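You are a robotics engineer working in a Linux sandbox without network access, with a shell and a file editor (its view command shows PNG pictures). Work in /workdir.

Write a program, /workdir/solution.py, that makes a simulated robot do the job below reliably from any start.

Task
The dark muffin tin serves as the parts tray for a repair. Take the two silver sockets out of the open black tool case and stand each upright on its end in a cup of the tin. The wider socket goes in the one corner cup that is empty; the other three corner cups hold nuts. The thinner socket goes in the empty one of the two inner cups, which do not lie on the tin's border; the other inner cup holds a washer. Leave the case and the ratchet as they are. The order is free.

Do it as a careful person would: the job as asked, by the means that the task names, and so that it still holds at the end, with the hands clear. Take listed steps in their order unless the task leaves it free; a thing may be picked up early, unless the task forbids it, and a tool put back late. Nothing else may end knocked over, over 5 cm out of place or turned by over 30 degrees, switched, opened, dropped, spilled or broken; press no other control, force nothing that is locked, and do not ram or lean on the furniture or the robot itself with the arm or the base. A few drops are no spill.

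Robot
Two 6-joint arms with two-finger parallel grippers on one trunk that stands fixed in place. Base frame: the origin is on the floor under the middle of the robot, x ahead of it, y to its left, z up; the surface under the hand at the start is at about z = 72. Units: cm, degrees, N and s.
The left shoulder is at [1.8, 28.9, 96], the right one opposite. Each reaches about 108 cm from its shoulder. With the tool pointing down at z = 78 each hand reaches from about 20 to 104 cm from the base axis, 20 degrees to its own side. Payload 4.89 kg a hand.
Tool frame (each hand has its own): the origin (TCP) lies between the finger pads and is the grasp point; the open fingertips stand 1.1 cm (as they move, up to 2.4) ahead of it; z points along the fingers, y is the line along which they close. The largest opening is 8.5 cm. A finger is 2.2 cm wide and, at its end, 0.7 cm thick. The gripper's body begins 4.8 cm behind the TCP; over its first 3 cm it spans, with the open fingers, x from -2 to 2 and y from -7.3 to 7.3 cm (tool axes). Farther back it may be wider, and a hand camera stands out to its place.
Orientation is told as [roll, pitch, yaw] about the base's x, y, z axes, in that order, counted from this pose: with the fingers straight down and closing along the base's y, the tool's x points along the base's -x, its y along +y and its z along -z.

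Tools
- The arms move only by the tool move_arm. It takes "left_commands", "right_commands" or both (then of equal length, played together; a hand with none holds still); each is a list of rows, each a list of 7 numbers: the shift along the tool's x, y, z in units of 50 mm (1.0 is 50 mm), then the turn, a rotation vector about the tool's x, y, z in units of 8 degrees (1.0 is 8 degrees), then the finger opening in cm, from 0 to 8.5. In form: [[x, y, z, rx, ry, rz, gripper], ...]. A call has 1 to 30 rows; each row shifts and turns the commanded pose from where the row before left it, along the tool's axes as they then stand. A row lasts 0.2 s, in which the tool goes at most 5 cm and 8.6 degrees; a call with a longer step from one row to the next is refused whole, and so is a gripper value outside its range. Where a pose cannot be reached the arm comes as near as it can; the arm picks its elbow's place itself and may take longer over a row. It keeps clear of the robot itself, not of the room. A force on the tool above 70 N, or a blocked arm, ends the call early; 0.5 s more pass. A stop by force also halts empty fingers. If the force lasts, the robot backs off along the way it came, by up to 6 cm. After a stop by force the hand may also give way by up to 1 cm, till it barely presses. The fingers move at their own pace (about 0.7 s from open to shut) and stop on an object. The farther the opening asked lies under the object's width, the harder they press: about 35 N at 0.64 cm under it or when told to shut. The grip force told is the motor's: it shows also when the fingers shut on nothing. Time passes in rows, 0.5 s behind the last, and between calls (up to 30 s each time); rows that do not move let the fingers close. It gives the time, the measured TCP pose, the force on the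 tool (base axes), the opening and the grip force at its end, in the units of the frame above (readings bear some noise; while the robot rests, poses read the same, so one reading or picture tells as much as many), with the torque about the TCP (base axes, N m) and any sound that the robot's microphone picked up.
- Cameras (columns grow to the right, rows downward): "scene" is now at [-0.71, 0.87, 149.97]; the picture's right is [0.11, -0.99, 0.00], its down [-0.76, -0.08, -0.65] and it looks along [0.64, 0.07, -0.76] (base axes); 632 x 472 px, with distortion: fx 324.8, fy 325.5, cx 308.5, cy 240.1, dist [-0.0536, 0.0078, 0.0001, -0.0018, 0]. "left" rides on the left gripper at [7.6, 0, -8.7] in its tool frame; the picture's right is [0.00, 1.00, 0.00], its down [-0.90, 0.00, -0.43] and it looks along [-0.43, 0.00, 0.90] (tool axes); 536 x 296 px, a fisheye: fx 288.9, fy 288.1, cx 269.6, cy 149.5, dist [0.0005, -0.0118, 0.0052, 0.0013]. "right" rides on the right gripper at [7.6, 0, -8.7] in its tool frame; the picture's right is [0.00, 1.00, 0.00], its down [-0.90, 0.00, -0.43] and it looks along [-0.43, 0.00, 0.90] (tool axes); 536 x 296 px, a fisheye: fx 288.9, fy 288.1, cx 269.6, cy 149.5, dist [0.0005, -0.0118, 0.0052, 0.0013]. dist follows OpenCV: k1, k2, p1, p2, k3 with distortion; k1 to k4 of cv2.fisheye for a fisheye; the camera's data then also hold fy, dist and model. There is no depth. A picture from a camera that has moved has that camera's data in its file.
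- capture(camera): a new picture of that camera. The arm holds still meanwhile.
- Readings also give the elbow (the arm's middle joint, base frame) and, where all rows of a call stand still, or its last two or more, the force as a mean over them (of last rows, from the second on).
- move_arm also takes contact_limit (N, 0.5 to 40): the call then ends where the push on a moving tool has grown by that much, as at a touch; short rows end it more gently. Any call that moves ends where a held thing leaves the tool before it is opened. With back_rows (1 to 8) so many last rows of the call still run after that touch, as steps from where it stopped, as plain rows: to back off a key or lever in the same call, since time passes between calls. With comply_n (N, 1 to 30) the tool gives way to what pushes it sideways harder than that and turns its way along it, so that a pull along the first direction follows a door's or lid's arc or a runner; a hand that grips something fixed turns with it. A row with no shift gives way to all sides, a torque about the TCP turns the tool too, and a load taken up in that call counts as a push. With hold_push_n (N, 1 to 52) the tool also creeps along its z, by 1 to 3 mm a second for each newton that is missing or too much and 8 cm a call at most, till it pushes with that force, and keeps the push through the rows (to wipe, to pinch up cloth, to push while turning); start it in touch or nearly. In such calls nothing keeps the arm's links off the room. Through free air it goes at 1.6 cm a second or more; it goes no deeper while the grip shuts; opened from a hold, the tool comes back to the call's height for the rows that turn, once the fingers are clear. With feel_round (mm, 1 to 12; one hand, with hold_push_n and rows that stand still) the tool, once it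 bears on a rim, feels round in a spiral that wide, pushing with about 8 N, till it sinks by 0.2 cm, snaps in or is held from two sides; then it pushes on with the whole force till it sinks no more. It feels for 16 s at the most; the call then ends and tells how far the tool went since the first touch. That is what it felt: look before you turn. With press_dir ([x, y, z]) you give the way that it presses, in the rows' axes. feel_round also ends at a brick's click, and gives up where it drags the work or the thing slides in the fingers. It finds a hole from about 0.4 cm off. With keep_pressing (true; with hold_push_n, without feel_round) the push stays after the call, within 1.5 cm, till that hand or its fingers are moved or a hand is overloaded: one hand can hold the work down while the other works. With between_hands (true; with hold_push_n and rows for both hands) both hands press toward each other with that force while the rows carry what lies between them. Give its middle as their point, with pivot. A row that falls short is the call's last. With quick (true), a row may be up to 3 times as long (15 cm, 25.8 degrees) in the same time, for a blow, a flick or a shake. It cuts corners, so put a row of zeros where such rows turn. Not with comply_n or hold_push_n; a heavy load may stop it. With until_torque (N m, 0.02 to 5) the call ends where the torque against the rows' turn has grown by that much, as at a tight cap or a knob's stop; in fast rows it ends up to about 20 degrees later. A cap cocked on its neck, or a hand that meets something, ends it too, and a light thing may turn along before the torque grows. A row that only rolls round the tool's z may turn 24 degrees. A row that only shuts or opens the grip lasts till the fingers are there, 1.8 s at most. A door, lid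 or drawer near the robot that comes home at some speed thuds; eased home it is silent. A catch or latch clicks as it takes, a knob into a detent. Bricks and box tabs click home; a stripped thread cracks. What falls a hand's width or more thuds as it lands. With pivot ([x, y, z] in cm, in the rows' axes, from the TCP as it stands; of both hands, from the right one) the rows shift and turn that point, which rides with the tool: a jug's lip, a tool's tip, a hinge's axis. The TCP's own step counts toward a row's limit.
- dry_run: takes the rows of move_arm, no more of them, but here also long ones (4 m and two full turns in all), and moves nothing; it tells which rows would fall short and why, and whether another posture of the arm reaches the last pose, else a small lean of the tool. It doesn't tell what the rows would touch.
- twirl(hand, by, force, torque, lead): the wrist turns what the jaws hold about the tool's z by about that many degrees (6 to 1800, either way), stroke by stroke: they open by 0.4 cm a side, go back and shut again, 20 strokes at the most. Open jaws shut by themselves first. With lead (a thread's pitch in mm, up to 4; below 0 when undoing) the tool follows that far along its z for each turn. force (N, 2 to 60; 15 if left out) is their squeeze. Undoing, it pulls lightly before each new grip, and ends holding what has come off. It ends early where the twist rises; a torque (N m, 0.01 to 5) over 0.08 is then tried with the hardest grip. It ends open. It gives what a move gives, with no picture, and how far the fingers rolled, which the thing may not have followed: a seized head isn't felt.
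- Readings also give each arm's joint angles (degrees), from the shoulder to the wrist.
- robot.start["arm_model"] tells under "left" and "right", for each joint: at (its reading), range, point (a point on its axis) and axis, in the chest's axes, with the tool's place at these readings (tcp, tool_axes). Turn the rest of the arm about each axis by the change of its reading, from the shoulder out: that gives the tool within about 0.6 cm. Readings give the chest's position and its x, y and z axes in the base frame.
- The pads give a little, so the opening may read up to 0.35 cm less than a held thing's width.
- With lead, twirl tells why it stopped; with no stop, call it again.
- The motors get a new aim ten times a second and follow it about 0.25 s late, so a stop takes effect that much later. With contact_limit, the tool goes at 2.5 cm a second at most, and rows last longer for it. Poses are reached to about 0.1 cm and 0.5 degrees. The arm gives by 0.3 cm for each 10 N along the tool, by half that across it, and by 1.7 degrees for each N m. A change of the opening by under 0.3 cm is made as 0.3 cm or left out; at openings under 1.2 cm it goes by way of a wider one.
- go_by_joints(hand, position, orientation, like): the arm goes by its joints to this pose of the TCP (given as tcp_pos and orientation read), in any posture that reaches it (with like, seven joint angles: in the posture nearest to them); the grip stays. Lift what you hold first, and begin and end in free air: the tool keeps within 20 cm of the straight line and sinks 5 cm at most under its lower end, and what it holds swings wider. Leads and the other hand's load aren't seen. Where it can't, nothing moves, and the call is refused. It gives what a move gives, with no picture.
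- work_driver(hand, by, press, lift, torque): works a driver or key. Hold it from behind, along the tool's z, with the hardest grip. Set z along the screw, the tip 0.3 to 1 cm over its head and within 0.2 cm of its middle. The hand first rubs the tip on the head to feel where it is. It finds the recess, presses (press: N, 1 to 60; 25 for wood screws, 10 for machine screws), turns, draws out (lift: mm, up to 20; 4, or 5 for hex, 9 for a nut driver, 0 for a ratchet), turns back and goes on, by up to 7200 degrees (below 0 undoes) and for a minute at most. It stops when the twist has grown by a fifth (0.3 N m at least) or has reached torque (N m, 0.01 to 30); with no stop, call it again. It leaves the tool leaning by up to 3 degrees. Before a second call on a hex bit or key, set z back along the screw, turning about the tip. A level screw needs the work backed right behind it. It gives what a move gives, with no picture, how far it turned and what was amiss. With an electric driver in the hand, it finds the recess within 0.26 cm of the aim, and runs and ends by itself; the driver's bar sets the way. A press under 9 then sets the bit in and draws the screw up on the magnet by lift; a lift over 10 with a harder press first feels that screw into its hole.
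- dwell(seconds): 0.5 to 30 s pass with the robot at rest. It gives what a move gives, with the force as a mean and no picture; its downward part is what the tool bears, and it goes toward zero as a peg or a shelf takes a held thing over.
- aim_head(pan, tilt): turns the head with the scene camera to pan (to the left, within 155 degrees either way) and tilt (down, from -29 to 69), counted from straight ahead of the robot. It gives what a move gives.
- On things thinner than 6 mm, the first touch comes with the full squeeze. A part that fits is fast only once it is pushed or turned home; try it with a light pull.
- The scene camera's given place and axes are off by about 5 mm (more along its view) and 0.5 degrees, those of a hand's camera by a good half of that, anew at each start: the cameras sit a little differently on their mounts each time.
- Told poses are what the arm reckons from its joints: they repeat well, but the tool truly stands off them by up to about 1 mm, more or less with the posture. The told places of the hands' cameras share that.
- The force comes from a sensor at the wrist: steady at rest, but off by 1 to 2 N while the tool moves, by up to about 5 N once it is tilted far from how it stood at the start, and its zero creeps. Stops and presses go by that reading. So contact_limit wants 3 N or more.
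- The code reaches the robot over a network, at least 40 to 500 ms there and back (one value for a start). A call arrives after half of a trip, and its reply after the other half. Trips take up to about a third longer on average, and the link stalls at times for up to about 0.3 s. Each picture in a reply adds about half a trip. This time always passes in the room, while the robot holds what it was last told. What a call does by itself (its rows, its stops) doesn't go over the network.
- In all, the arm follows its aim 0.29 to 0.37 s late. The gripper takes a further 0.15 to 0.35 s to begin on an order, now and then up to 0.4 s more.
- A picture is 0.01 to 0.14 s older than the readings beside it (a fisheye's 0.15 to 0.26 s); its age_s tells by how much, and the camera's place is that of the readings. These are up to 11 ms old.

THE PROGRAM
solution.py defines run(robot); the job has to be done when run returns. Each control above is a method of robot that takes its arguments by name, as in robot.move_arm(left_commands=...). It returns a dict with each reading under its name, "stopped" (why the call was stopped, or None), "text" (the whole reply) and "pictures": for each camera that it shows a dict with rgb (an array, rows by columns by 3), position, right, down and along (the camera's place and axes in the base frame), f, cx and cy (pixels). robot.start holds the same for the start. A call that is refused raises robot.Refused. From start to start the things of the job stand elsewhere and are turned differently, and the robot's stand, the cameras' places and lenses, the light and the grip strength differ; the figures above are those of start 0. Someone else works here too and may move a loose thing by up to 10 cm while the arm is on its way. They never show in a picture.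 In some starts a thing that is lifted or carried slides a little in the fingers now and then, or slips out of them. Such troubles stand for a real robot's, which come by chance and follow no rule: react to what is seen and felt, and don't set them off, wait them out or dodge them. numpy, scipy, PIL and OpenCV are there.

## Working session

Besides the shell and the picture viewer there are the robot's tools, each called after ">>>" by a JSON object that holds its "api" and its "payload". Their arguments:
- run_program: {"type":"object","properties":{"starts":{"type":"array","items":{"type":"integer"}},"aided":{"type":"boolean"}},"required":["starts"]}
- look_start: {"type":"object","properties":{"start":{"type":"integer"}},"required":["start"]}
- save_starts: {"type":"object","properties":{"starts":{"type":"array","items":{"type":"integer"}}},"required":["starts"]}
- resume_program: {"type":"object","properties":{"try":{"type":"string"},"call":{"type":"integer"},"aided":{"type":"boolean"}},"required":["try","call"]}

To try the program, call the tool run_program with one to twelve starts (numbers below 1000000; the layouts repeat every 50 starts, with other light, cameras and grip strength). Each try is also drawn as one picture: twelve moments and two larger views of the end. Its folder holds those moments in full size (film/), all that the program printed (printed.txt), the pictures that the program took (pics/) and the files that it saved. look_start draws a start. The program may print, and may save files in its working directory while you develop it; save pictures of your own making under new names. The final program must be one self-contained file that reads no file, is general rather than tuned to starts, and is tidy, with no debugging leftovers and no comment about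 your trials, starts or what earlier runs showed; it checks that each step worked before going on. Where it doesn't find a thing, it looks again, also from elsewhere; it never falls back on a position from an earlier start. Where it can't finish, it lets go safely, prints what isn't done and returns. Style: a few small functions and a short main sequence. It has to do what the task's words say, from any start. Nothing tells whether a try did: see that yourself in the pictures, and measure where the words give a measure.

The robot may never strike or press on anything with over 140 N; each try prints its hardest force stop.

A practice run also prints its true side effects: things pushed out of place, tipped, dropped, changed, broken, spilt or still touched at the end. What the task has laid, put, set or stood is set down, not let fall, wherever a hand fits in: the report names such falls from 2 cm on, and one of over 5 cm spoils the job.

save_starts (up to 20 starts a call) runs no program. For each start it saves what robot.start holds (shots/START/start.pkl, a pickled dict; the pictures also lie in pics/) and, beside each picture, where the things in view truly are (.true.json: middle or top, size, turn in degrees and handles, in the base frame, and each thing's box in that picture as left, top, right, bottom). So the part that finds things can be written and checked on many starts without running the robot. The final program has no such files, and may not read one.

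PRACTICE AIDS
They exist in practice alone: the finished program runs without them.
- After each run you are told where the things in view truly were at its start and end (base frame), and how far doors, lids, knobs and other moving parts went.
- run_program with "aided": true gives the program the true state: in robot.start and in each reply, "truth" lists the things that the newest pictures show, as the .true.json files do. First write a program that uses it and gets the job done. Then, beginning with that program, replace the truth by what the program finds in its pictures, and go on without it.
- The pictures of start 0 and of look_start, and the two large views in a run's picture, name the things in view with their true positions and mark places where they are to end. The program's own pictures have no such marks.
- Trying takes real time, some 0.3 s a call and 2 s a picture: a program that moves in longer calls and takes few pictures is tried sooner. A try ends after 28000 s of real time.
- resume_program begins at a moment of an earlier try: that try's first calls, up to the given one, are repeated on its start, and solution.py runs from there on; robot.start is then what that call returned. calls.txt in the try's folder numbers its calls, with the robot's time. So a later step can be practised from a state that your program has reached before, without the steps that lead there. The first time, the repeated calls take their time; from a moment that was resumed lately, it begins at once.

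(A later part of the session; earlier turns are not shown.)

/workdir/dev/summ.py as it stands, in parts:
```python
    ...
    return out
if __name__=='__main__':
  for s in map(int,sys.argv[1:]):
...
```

View /workdir/dev/m20.png

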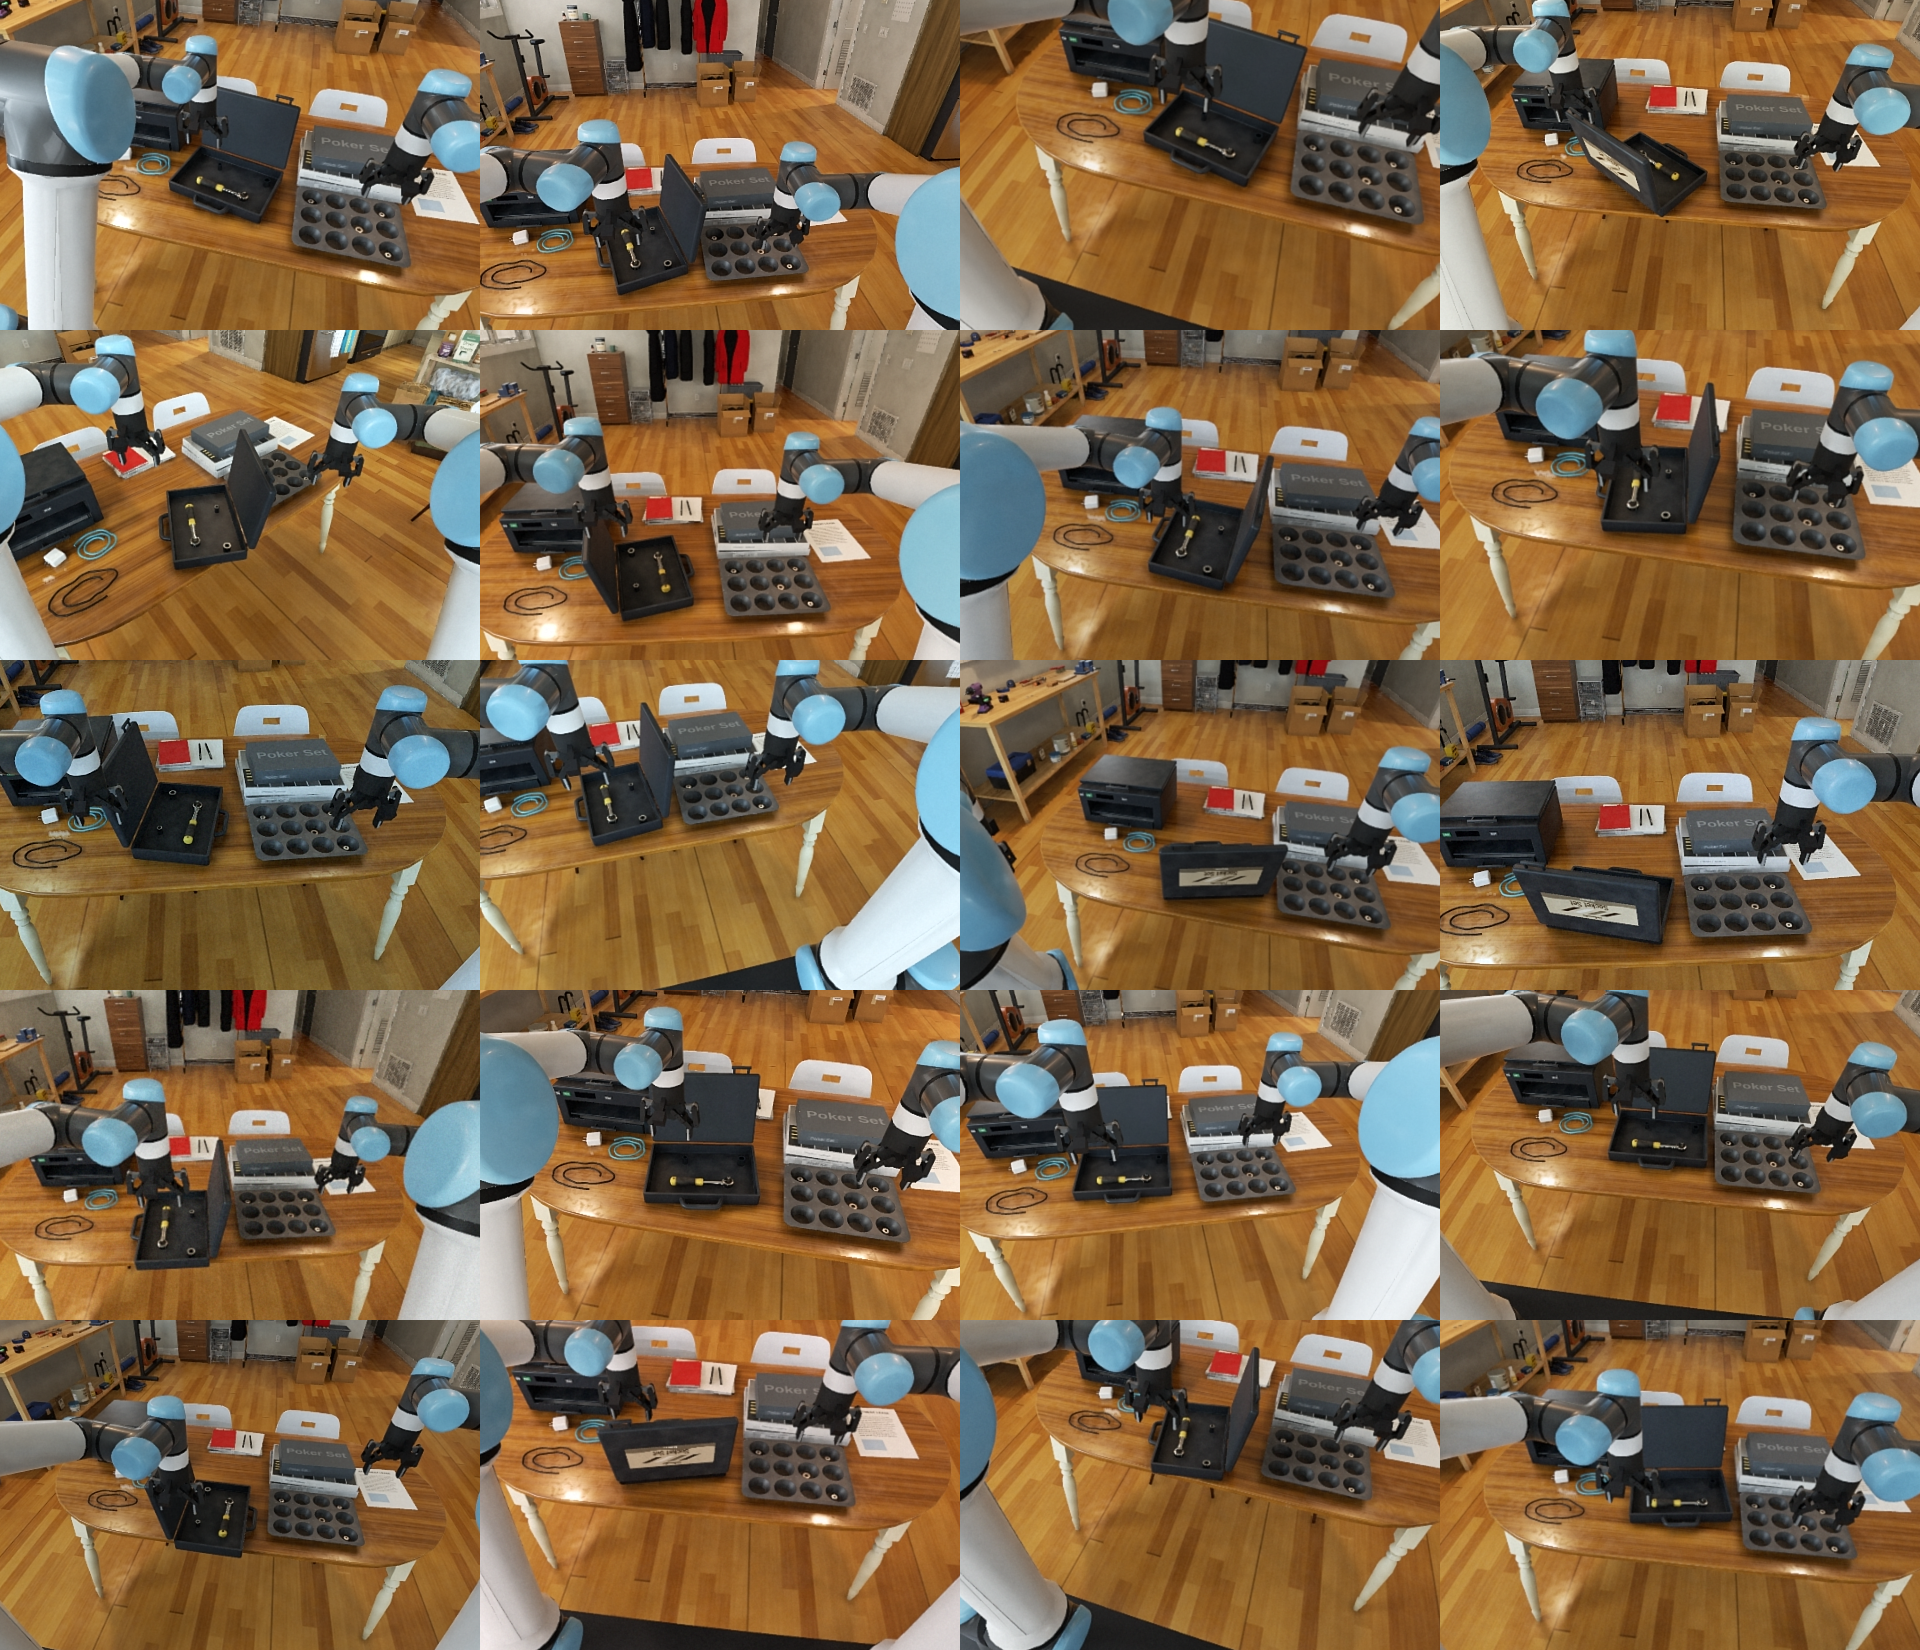

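```bash
cd /workdir && cat > dev/base.py <<'E'
import numpy as np, cv2, pickle, time, os
from scipy.spatial.transform import Rotation as Rot
DOWN=np.diag([-1.,1.,-1.])
def rot(yaw,pitch=0):
    return Rot.from_euler('xyz',[0,pitch,yaw],degrees=True).as_matrix()@DOWN
class Rig:
    def __init__(s,robot):
        s.r=robot;s.now=dict(robot.start);s.gap={'left':8.5,'right':8.5};s.truth=robot.start.get('truth');s.n=0
    def note(s,rep):
        s.now.update(rep)
        if rep.get('stopped'):print('STOP',rep['stopped'])
        return rep
    def pose(s,h):
        return np.array(s.now[h+'_tcp_pos'],float),Rot.from_euler('xyz',s.now[h+'_orientation'],degrees=True).as_matrix()@DOWN
    def rows(s,h,p,R,step=4.5,gap=None):
        p0,R0=s.pose(h);p=np.array(p,float)
        if R is None:R=R0
        if gap is not None:s.gap[h]=gap
        rv=Rot.from_matrix(R0.T@R).as_rotvec(degrees=True)
        n=max(1,int(np.ceil(max(np.linalg.norm(p-p0)/step,np.linalg.norm(rv)/8))))
        out=[]
        for i in range(n):
            Ri=R0@Rot.from_rotvec(rv*i/n,degrees=True).as_matrix()
            out.append([*map(float,Ri.T@(p-p0)/n/5),*map(float,rv/n/8),s.gap[h]])
        return out
    def go(s,h,p,R=None,step=4.5,gap=None,still=0,**kw):
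        rows=s.rows(h,p,R,step,gap)
        rows+=[[0,0,0,0,0,0,s.gap[h]]]*still
        for i in range(0,len(rows),30):
            rep=s.note(s.r.move_arm(**{h+'_commands':rows[i:i+30]},**kw))
            if rep['stopped']:break
        print('go',h,np.round(p,2),'->',s.now[h+'_tcp_pos'],s.now[h+'_orientation'],'F',s.now[h+'_force'],'gap',s.now[h+'_finger_gap'],s.now[h+'_grip_force'],'t',s.now['t'],list(rep.get('pictures',{})))
        return rep
    def grip(s,h,g):
        s.gap[h]=g
        rep=s.note(s.r.move_arm(**{h+'_commands':[[0,0,0,0,0,0,g]]}))
        print('grip',g,s.now[h+'_finger_gap'],s.now[h+'_grip_force'],s.now[h+'_force'],s.now['t'])
        return rep
    def cap(s,c,tag=''):
        rep=s.r.capture(camera=c)
        d=dict(pic=rep['pictures'][c],truth=rep.get('truth'),now={k:v for k,v in s.now.items() if k not in('pictures','truth','arm_model','text')},cam=c,tag=tag)
        pickle.dump(d,open(f'cap_{s.n:03d}_{tag}.pkl','wb'));s.n+=1
        return rep
E
cat dev/base.py > solution.py; cat >> solution.py <<'E'
def run(robot):
    g=Rig(robot);T=g.truth
    print(os.getcwd(),[a for a in dir(robot) if not a.startswith('_')])
    socks=sorted([t for t in T if t['name']=='socket'],key=lambda t:-t['size'][0])
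    goals=[t['top'] for t in T if t['name']=='muffin tin' and 'top' in t]
    print(socks,goals)
    rep=g.go('left',[60,22,112]);print(rep['text'])
    g.go('right',[45,-55,105])
    rep=g.cap('left','a');print(rep['text'],rep.keys())
    g.go('left',[72,8,112],rot(0));g.cap('left','b')
    for sk,goal in zip(socks,goals):
        c=np.array(sk['centre'])
        g.go('left',c+[-3,0,15],rot(0),gap=5);g.cap('left','s15')
        g.go('left',c+[0,0,7],rot(0),gap=4.2);g.cap('left','s7')
        g.go('left',c+[0,0,1.6],rot(0),contact_limit=6);g.cap('left','s1');g.cap('scene','s1')
        g.grip('left',0);g.cap('left','held')
        g.go('left',c+[0,0,10],rot(0));g.cap('left','lift')
        goal=np.array(goal)
        g.go('left',goal+[0,0,12],rot(0));g.cap('left','t12')
        g.go('left',goal+[0,0,7],rot(0));g.cap('left','t7')
        rep=g.go('left',goal+[0,0,2.4],rot(0),step=0.3,contact_limit=4);print(rep['text']);g.cap('left','t0')
        g.grip('left',sk['size'][0]+0.6);g.cap('left','open')
        g.go('left',goal+[0,0,12],rot(0));g.cap('left','after')
    g.go('left',[72,-25,105],rot(0),gap=8.5);g.cap('left','tin')
E
```

```text
(no output)
```

>>> {"api": "run_program", "payload": {"starts": [3], "aided": true}}

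```text
start 3: the program ran to its end; ended at 46 s after 51 calls; force stops 0; side effects: none; picture: runs/003_start3/film.png
truly, at the start (base frame, cm): socket middle [89.2, -4.6, 74.1], turned -91.0 degrees; muffin tin top [71.7, -17.0, 72.4], turned -90.0 degrees; socket middle [89.6, 14.4, 74.1], turned -91.0 degrees; muffin tin top [80.0, -25.0, 72.4], turned -90.0 degrees; tool case middle [81.4, 8.7, 74.2], turned -91.0 degrees; ratchet middle [79.5, 8.8, 74.4], turned -91.0 degrees; muffin tin middle [80.0, -29.0, 73.6], turned -90.0 degrees; nut middle [71.7, -41.0, 72.8], turned -90.0 degrees; washer middle [80.0, -33.0, 72.5], turned -90.0 degrees; nut middle [88.3, -17.0, 72.8], turned -90.0 degrees; nut middle [88.3, -41.0, 72.8], turned -90.0 degrees; tool case lid middle [98.8, 8.3, 88.3], turned to 100.0 degrees (shut 0.0, open 100.0)
truly, at the end (base frame, cm): socket middle [89.2, -4.6, 74.1], turned -91.0 degrees; muffin tin top [71.7, -17.1, 72.4], turned -90.0 degrees; socket middle [86.7, -9.9, 72.8], turned -88.0 degrees; muffin tin top [80.0, -25.1, 72.4], turned -90.0 degrees; tool case middle [81.4, 8.7, 74.2], turned -91.0 degrees; ratchet middle [79.5, 8.8, 74.4], turned -91.0 degrees; nut middle [88.3, -17.0, 72.8], turned -90.0 degrees; muffin tin middle [80.0, -29.1, 73.6], turned -90.0 degrees; washer middle [80.0, -33.1, 72.5], turned -90.0 degrees; tool case lid middle [98.8, 8.3, 88.3], turned to 100.0 degrees (shut 0.0, open 100.0); nut middle [88.4, -41.0, 72.8], turned -90.0 degrees; nut middle [71.7, -41.1, 72.8], turned -90.0 degrees; poker set box middle [110.0, -30.5, 81.6], turned -88.0 degrees; photo frames box middle [110.0, -30.5, 77.1], turned -92.0 degrees; shelf kit box middle [110.0, -30.5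, 73.7], turned -89.0 degrees
truly, parts that move: tool case lid turns from 0 (shut) to 100 (open) degrees: 100 at the start, 100 to 100 on the way, 100 at the end; test page button slides from 0 (shut) to 2 (open) mm: -0 at the start, -0 to -0 on the way, -0 at the end
01]
right_finger_gap: 8.53
right_grip_force: 0.1
right_joint angles: [-37.4, -12.8, 0.0, 114.9, 102.0, 90.0, -37.4]
right_elbow: [-1.0, -35.69, 137.39]
left joints allow a turn about the tool's z of: [200.0, -140.0]
chest position: [-0.01, -0.0, 95.99]
chest axes: [[1.0, 0.0, 0.0], [0.0, 1.0, 0.0], [0.0, 0.0, 1.0]]
head pan, tilt: [-2.2, 49.8]
grip 3.1 3.12 0.1 [-1.8, 0.0, 0.9] 22.5
go left [ 71.7 -17.   84.4] -> [71.7, -16.97, 84.31] [-0.1, 0.1, 0.0] F [-0.3, -0.5, -0.1] gap 3.08 0.0 t 23.9 []
go left [86.6 14.4 89.1] -> [86.71, 14.34, 89.32] [0.3, 0.1, 0.0] F [-0.4, -0.6, -0.3] gap 5.0 0.1 t 26.2 []
go left [89.6 14.4 81.1] -> [89.6, 14.32, 81.07] [-0.1, -0.2, 0.0] F [-0.7, -0.9, 0.1] gap 4.2 0.1 t 28.0 []
go left [89.6 14.4 75.7] -> [89.63, 14.42, 75.73] [-0.1, -0.2, 0.0] F [-0.6, 0.1, 0.5] gap 4.2 0.1 t 30.9 []
grip 0 1.73 35.9 [-0.3, 0.0, 1.1] 32.9
go left [89.6 14.4 84.1] -> [89.56, 14.4, 84.05] [0.4, -0.1, 0.0] F [-0.4, -0.2, -1.4] gap 1.73 35.9 t 34.0 []
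go left [ 80.  -25.   84.4] -> [84.26, -6.18, 84.22] [-0.1, -0.4, 0.0] F [-0.2, 0.4, -0.5] gap 1.68 35.7 t 36.0 []
go left [ 80.  -25.   79.4] -> [83.9, -6.98, 84.02] [-0.2, -0.6, 0.0] F [-0.6, -0.1, -0.4] gap 1.68 36.3 t 36.9 []
go left [ 80.  -25.   74.8] -> [82.59, -10.26, 82.1] [-0.7, -1.4, 0.0] F [-0.4, 0.1, 0.1] gap 1.68 36.0 t 42.4 []
t: 42.4
left_tcp_pos: [82.59, -10.26, 82.1]
left_orientation: [-0.7, -1.4, 0.0]
left_force: [-0.4, 0.1, 0.1]
left_ft_torque: [-0.01, -0.04, 0.0]
left_finger_gap: 1.68
left_grip_force: 36.0
left_joint angles: [26.0, 82.4, 0.0, 1.2, 85.2, 90.0, 26.0]
left_elbow: [43.62, 22.89, 101.61]
left hand out of reach, approached as far as the arm can: row 5 (row 5: joint 3 at its end (1 is at the shoulder); short by 0.4 cm and 0.0 degrees)
right_tcp_pos: [44.97, -54.95, 105.01]
right_orientation: [0.1, 0.1, 0.0]
right_force: [0.4, 0.1, 0.1]
right_ft_torque: [-0.01, 0.06, -0.01]
right_finger_gap: 8.53
right_grip_force: 0.0
right_joint angles: [-37.4, -12.8, 0.0, 114.9, 102.0, 90.0, -37.4]
right_elbow: [-1.1, -35.69, 137.39]
left joints allow a turn about the tool's z of: [200.0, -150.0]
chest position: [-0.01, -0.0, 95.99]
chest axes: [[1.0, 0.0, 0.0], [0.0, 1.0, 0.0], [0.0, 0.0, 1.0]]
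head pan, tilt: [-2.2, 49.8]
grip 2.3 2.33 0.1 [-0.4, 0.0, 0.4] 43.7
go left [ 80.  -25.   84.4] -> [82.36, -10.64, 82.2] [-0.8, -1.5, 0.0] F [-0.4, -0.2, 0.3] gap 2.33 0.0 t 44.6 []
go left [ 72 -25 105] -> [81.09, -12.09, 84.59] [-1.2, -1.6, -0.1] F [-0.4, -0.8, 0.3] gap 8.53 0.1 t 46.2 []
```

```bash
cd /workdir && ls runs/003_start3 runs/003_start3/*/ | head -100; grep -v '^\(left_\|right_\|chest\|head\)' runs/003_start3/printed.txt | cut -c1-600 | head -40
```

```text
runs/003_start3:
calls.txt
cap_000_a.pkl
cap_001_b.pkl
cap_002_s15.pkl
cap_003_s7.pkl
cap_004_s1.pkl
cap_005_s1.pkl
cap_006_held.pkl
cap_007_lift.pkl
cap_008_t12.pkl
cap_009_t7.pkl
cap_010_t0.pkl
cap_011_open.pkl
cap_012_after.pkl
cap_013_s15.pkl
cap_014_s7.pkl
cap_015_s1.pkl
cap_016_s1.pkl
cap_017_held.pkl
cap_018_lift.pkl
cap_019_t12.pkl
cap_020_t7.pkl
cap_021_t0.pkl
cap_022_open.pkl
cap_023_after.pkl
cap_024_tin.pkl
film
film.png
pics
printed.txt
solution.py

runs/003_start3/film/:
00_0s.png
01_5s.png
02_11s.png
03_11s.png
04_17s.png
05_23s.png
06_23s.png
07_28s.png
08_31s.png
09_36s.png
10_42s.png
11_46s.png

runs/003_start3/pics/:
000_left.json
000_left.png
000_right.json
000_right.png
000_scene.json
000_scene.png
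003_left.json
003_left.png
006_left.json
006_left.png
008_left.json
008_left.png
010_left.json
010_left.png
013_left.json
013_left.png
014_scene.json
014_scene.png
016_left.json
016_left.png
018_left.json
018_left.png
020_left.json
020_left.png
023_left.json
023_left.png
025_left.json
025_left.png
028_left.json
028_left.png
030_left.json
030_left.png
032_left.json
032_left.png
035_left.json
035_left.png
037_left.json
037_left.png
038_scene.json
038_scene.png
040_left.json
040_left.png
042_left.json
042_left.png
044_left.json
044_left.png
047_left.json
047_left.png
052_left.json
052_left.png
054_left.json
054_left.png
/workdir/runs/003_start3 ['Refused', 'start']
[{'name': 'socket', 'centre': [89.2, -4.6, 74.1], 'size': [2.5, 2.5, 2.6], 'yaw': -91.0, 'tilt': 0, 'foot_top_z': [72.8, 75.4]}, {'name': 'socket', 'centre': [89.6, 14.4, 74.1], 'size': [1.7, 1.7, 2.6], 'yaw': -91.0, 'tilt': 0, 'foot_top_z': [72.8, 75.4]}] [[71.7, -17.0, 72.4], [80.0, -25.0, 72.4]]
go left [ 60  22 112] -> [60.05, 22.02, 112.07] [0.0, 0.0, 0.1] F [0.0, 0.0, -0.8] gap 8.53 0.1 t 1.3 []
t: 1.3
left joints allow a turn about the tool's z of: [180.0, -160.0]
go right [ 45 -55 105] -> [44.95, -54.98, 105.0] [0.3, -0.1, 0.0] F [-0.3, 0.5, 0.3] gap 8.53 0.1 t 3.5 []
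taken dict_keys(['stopped', 'text', 'taken', 'truth', 'pictures'])
go left [ 72   8 112] -> [72.01, 8.03, 112.01] [0.1, 0.1, 0.1] F [0.1, 0.0, 0.1] gap 8.53 0.0 t 5.3 []
go left [86.2 -4.6 89.1] -> [84.29, -2.98, 91.89] [-0.3, -0.2, 0.1] F [-0.4, -0.3, 0.1] gap 5.05 0.1 t 7.5 []
go left [89.2 -4.6 81.1] -> [84.93, -3.14, 90.06] [-0.3, -0.7, 0.1] F [-0.6, -0.4, 0.0] gap 4.25 0.2 t 9.0 []
go left [89.2 -4.6 75.7] -> [85.51, -3.34, 87.32] [-0.3, -0.7, 0.1] F [-0.3, -0.3, 0.4] gap 4.25 0.1 t 10.9 []
grip 0 0.0 27.4 [-0.5, 0.1, 0.5] 13.1
go left [89.2 -4.6 84.1] -> [85.64, -3.35, 87.12] [-0.4, -0.8, 0.1] F [-0.6, -0.2, 0.4] gap 0.0 28.0 t 14.2 []
go left [ 71.7 -17.   84.4] -> [71.63, -16.95, 84.37] [-0.1, -0.2, 0.0] F [-0.4, -0.1, 0.4] gap 0.0 28.0 t 15.9 []
go left [ 71.7 -17.   79.4] -> [71.71, -17.05, 79.45] [-0.1, 0.0, 0.0] F [-0.4, -0.3, 0.1] gap 0.0 27.7 t 17.1 []
go left [ 71.7 -17.   74.8] -> [71.7, -17.08, 74.84] [-0.1, 0.1, 0.0] F [-0.6, 0.0, 0.7] gap 0.0 27.6 t 21.0 []
t: 21.0
left joints allow a turn about the tool's z of: [200.0, -140.0]
grip 3.1 3.12 0.1 [-1.8, 0.0, 0.9] 22.5
go left [ 71.7 -17.   84.4] -> [71.7, -16.97, 84.31] [-0.1, 0.1, 0.0] F [-0.3, -0.5, -0.1] gap 3.08 0.0 t 23.9 []
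go left [86.6 14.4 89.1] -> [86.71, 14.34, 89.32] [0.3, 0.1, 0.0] F [-0.4, -0.6, -0.3] gap 5.0 0.1 t 26.2 []
go left [89.6 14.4 81.1] -> [89.6, 14.32, 81.07] [-0.1, -0.2, 0.0] F [-0.7, -0.9, 0.1] gap 4.2 0.1 t 28.0 []
go left [89.6 14.4 75.7] -> [89.63, 14.42, 75.73] [-0.1, -0.2, 0.0] F [-0.6, 0.1, 0.5] gap 4.2 0.1 t 30.9 []
grip 0 1.73 35.9 [-0.3, 0.0, 1.1] 32.9
go left [89.6 14.4 84.1] -> [89.56, 14.4, 84.05] [0.4, -0.1, 0.0] F [-0.4, -0.2, -1.4] gap 1.73 35.9 t 34.0 []
go left [ 80.  -25.   84.4] -> [84.26, -6.18, 84.22] [-0.1, -0.4, 0.0] F [-0.2, 0.4, -0.5] gap 1.68 35.7 t 36.0 []
go left [ 80.  -25.   79.4] -> [83.9, -6.98, 84.02] [-0.2, -0.6, 0.0] F [-0.6, -0.1, -0.4] gap 1.68 36.3 t 36.9 []
go left [ 80.  -25.   74.8] -> [82.59, -10.26, 82.1] [-0.7, -1.4, 0.0] F [-0.4, 0.1, 0.1] gap 1.68 36.0 t 42.4 []
t: 42.4
left hand out of reach, approached as far as the arm can: row 5 (row 5: joint 3 at its end (1 is at the shoulder); short by 0.4 cm and 0.0 degrees)
left joints allow a turn about the tool's z of: [200.0, -150.0]
grip 2.3 2.33 0.1 [-0.4, 0.0, 0.4] 43.7
go left [ 80.  -25.   84.4] -> [82.36, -10.64, 82.2] [-0.8, -1.5, 0.0] F [-0.4, -0.2, 0.3] gap 2.33 0.0 t 44.6 []
go left [ 72 -25 105] -> [81.09, -12.09, 84.59] [-1.2, -1.6, -0.1] F [-0.4, -0.8, 0.3] gap 8.53 0.1 t 46.2 []
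```

View /workdir/runs/003_start3/film.png

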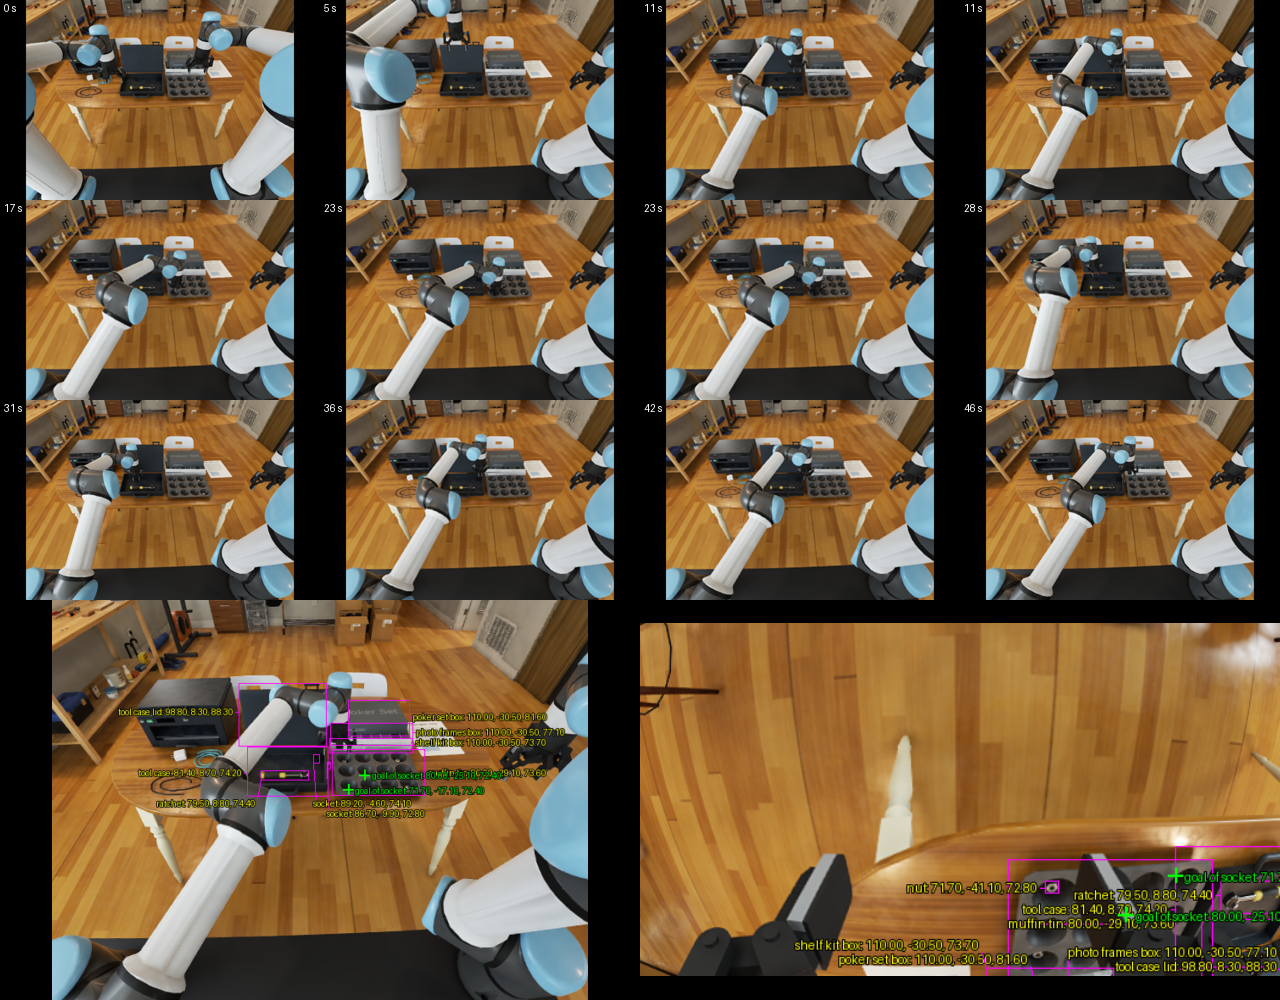

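```bash
cd /workdir && cat > dev/mont.py <<'E'
import sys,pickle,glob,numpy as np,cv2
def mont(ims,cols,path,labels=None):
    h=max(i.shape[0] for i in ims);w=max(i.shape[1] for i in ims)
    rows=(len(ims)+cols-1)//cols
    W=np.zeros((rows*h,cols*w,3),np.uint8)
    for k,i in enumerate(ims):
        if i.ndim==2:i=np.dstack([i]*3)
        W[k//cols*h:k//cols*h+i.shape[0],k%cols*w:k%cols*w+i.shape[1]]=np.clip(i,0,255)
        if labels:cv2.putText(W,str(labels[k]),(k%cols*w+3,k//cols*h+13),0,0.45,(0,255,0),1)
    cv2.imwrite(path,W[...,::-1])
if __name__=='__main__':
    fs=sys.argv[2:]
    mont([pickle.load(open(f,'rb'))['pic']['rgb'] if f.endswith('pkl') else cv2.imread(f)[...,::-1] for f in fs],int(sys.argv[1]),'/workdir/dev/v.png',[f.split('/')[-1] for f in fs])
E
python3 dev/mont.py 3 runs/003_start3/cap_{000,001,003,008,009,011,013,014,015,017,018,019}*
```

```text
(no output)
```

View /workdir/dev/v.png

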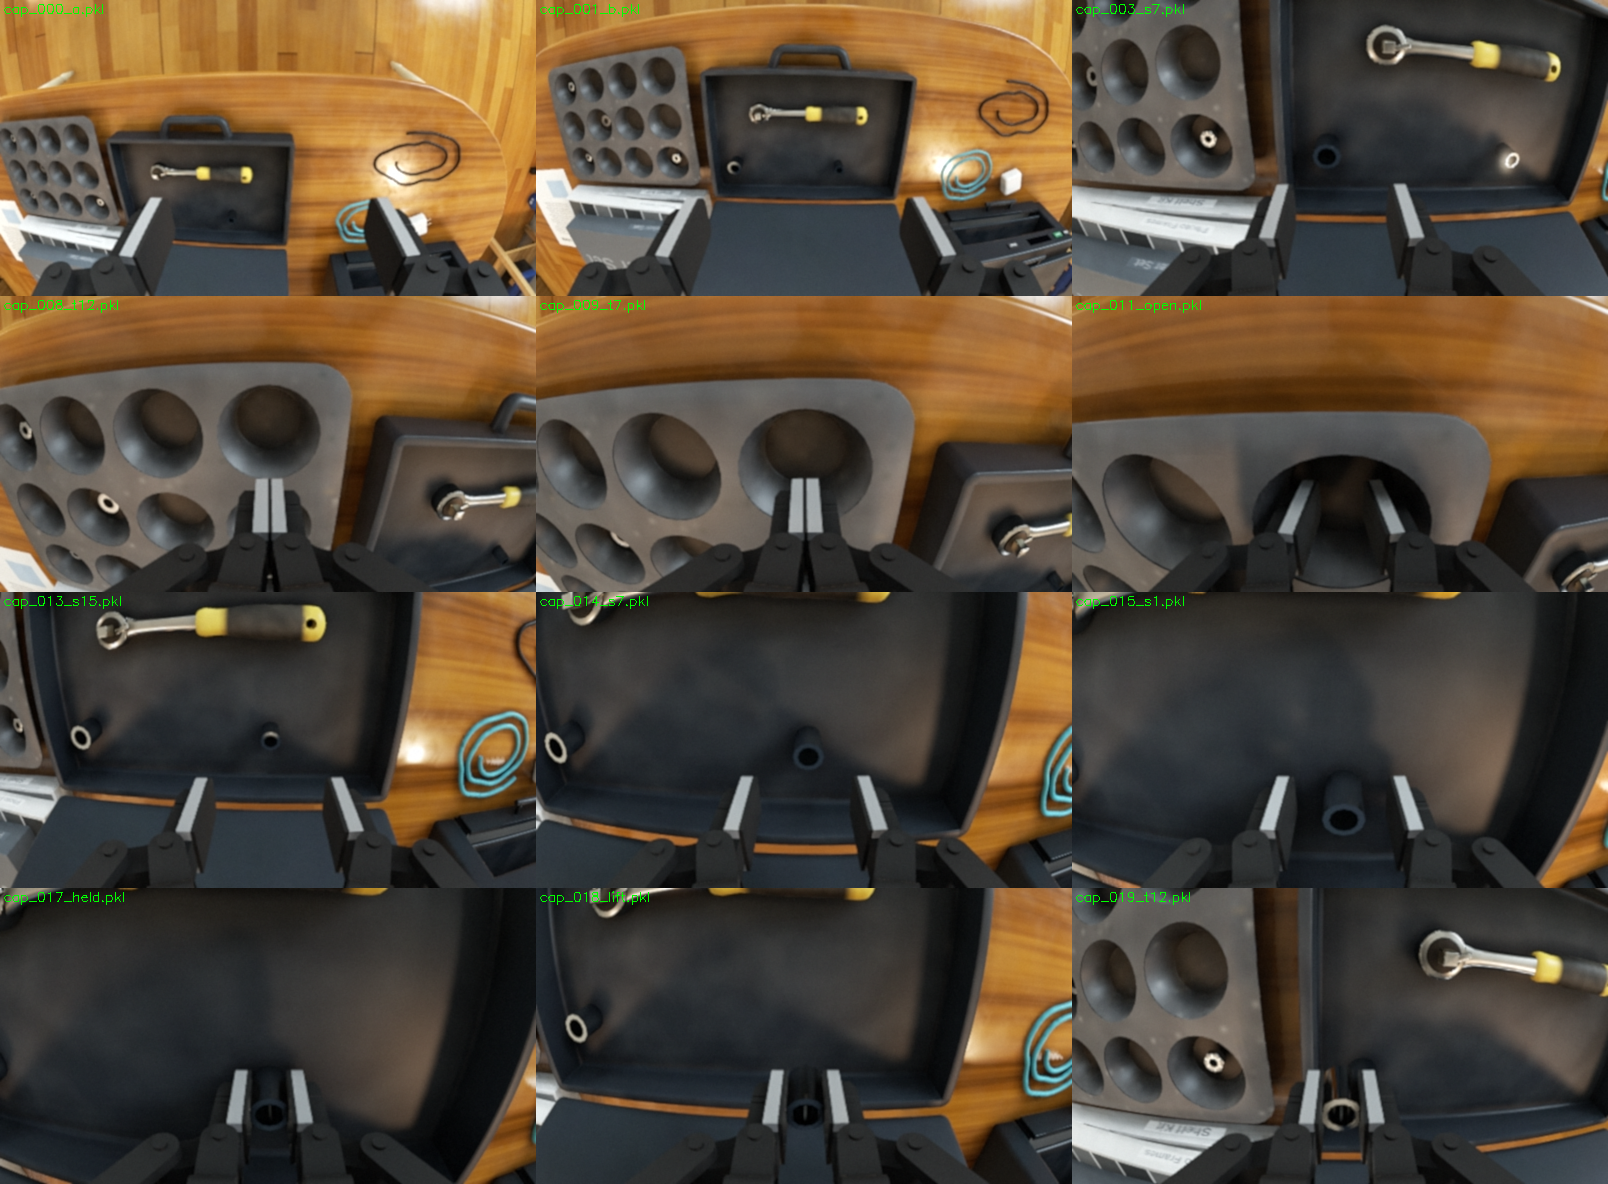

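```bash
cd /workdir && cat > dev/kin0.py <<'E'
import pickle,numpy as np
for s in (0,5,24):
  d=pickle.load(open(f'shots/{s}/start.pkl','rb'))
  for h in('left','right'):
    m=d['arm_model'][h];P=np.array(m['point']);A=np.array(m['axis']);n=A[1];u=np.cross(n,[0,0,1])
    Q=np.vstack([P,m['tcp']])-P[0]
    L=np.c_[Q@u,Q@n,Q[:,2]]
    print(h,P[0],np.round(L[[1,3,4,5,6,7]],2).tolist(),np.hypot(*L[3,[0,2]]).round(2),np.hypot(*(L[4]-L[3])[[0,2]]).round(2),m['at'])
E
python3 dev/kin0.py
python3 - <<'E'
import sys;sys.path.insert(0,'/workdir/dev')
from mont import *
ims=[]
for s in range(12):
    im=cv2.imread(f'/workdir/shots/{s}/pics/000_left.png')[...,::-1]
    ims.append(cv2.resize(np.hstack([im[175:296,90:190],im[175:296,350:450]]),None,fx=2,fy=2,interpolation=cv2.INTER_CUBIC))
for s,b in((17,(215,130)),(14,(170,110)),(12,(360,240)),(31,(390,190))):
    im=cv2.imread(f'/workdir/shots/{s}/pics/000_scene.png')[...,::-1]
    ims.append(cv2.resize(255*(im[b[1]:b[1]+60,b[0]:b[0]+100]/255.)**.6,None,fx=4,fy=4,interpolation=cv2.INTER_CUBIC))
mont(ims,4,'/workdir/dev/v.png')
E
```

```text
left [ 6. 42.  0.] [[0.0, -13.8, 0.0], [8.96, -0.7, 41.54], [45.45, -0.7, 27.23], [45.45, -13.4, 27.23], [55.46, -13.4, 17.23], [55.46, -13.41, 3.02]] 42.5 39.2 [17.78, 12.18, 0.0, 99.25, 111.44, 89.98, 17.81]
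right [  6. -42.   0.] [[0.0, 13.8, 0.0], [10.29, 0.7, 41.23], [44.88, 0.7, 22.77], [44.87, 13.4, 22.77], [54.88, 13.4, 12.76], [54.87, 13.4, -1.44]] 42.5 39.2 [1.64, 14.02, 0.0, 104.08, 118.08, 90.02, 1.69]
left [ 6. 42.  0.] [[-0.0, -13.8, 0.0], [-9.41, -0.7, 41.44], [26.43, -0.7, 25.57], [26.43, -13.4, 25.57], [36.43, -13.4, 15.57], [36.44, -13.39, 1.37]] 42.5 39.2 [-51.05, -12.8, 0.0, 126.69, 113.91, 90.01, -51.09]
right [  6. -42.   0.] [[0.0, 13.8, 0.0], [15.02, 0.7, 39.76], [52.24, 0.7, 27.48], [52.25, 13.4, 27.48], [62.25, 13.4, 17.49], [62.26, 13.39, 3.28]] 42.5 39.19 [-0.15, 20.69, 0.0, 87.57, 108.3, 90.01, -0.12]
left [ 6. 42.  0.] [[0.0, -13.8, 0.0], [9.61, -0.7, 41.4], [47.89, -0.7, 32.93], [47.89, -13.4, 32.93], [57.87, -13.4, 22.92], [57.86, -13.4, 8.71]] 42.5 39.2 [-1.52, 13.07, 0.0, 89.41, 102.43, 89.99, -1.57]
right [  6. -42.   0.] [[-0.0, 13.8, 0.0], [19.86, 0.7, 37.58], [57.0, 0.7, 25.06], [57.0, 13.4, 25.06], [67.01, 13.39, 15.06], [67.01, 13.39, 0.86]] 42.5 39.2 [4.51, 27.85, 0.0, 80.77, 108.65, 90.03, 4.53]
```

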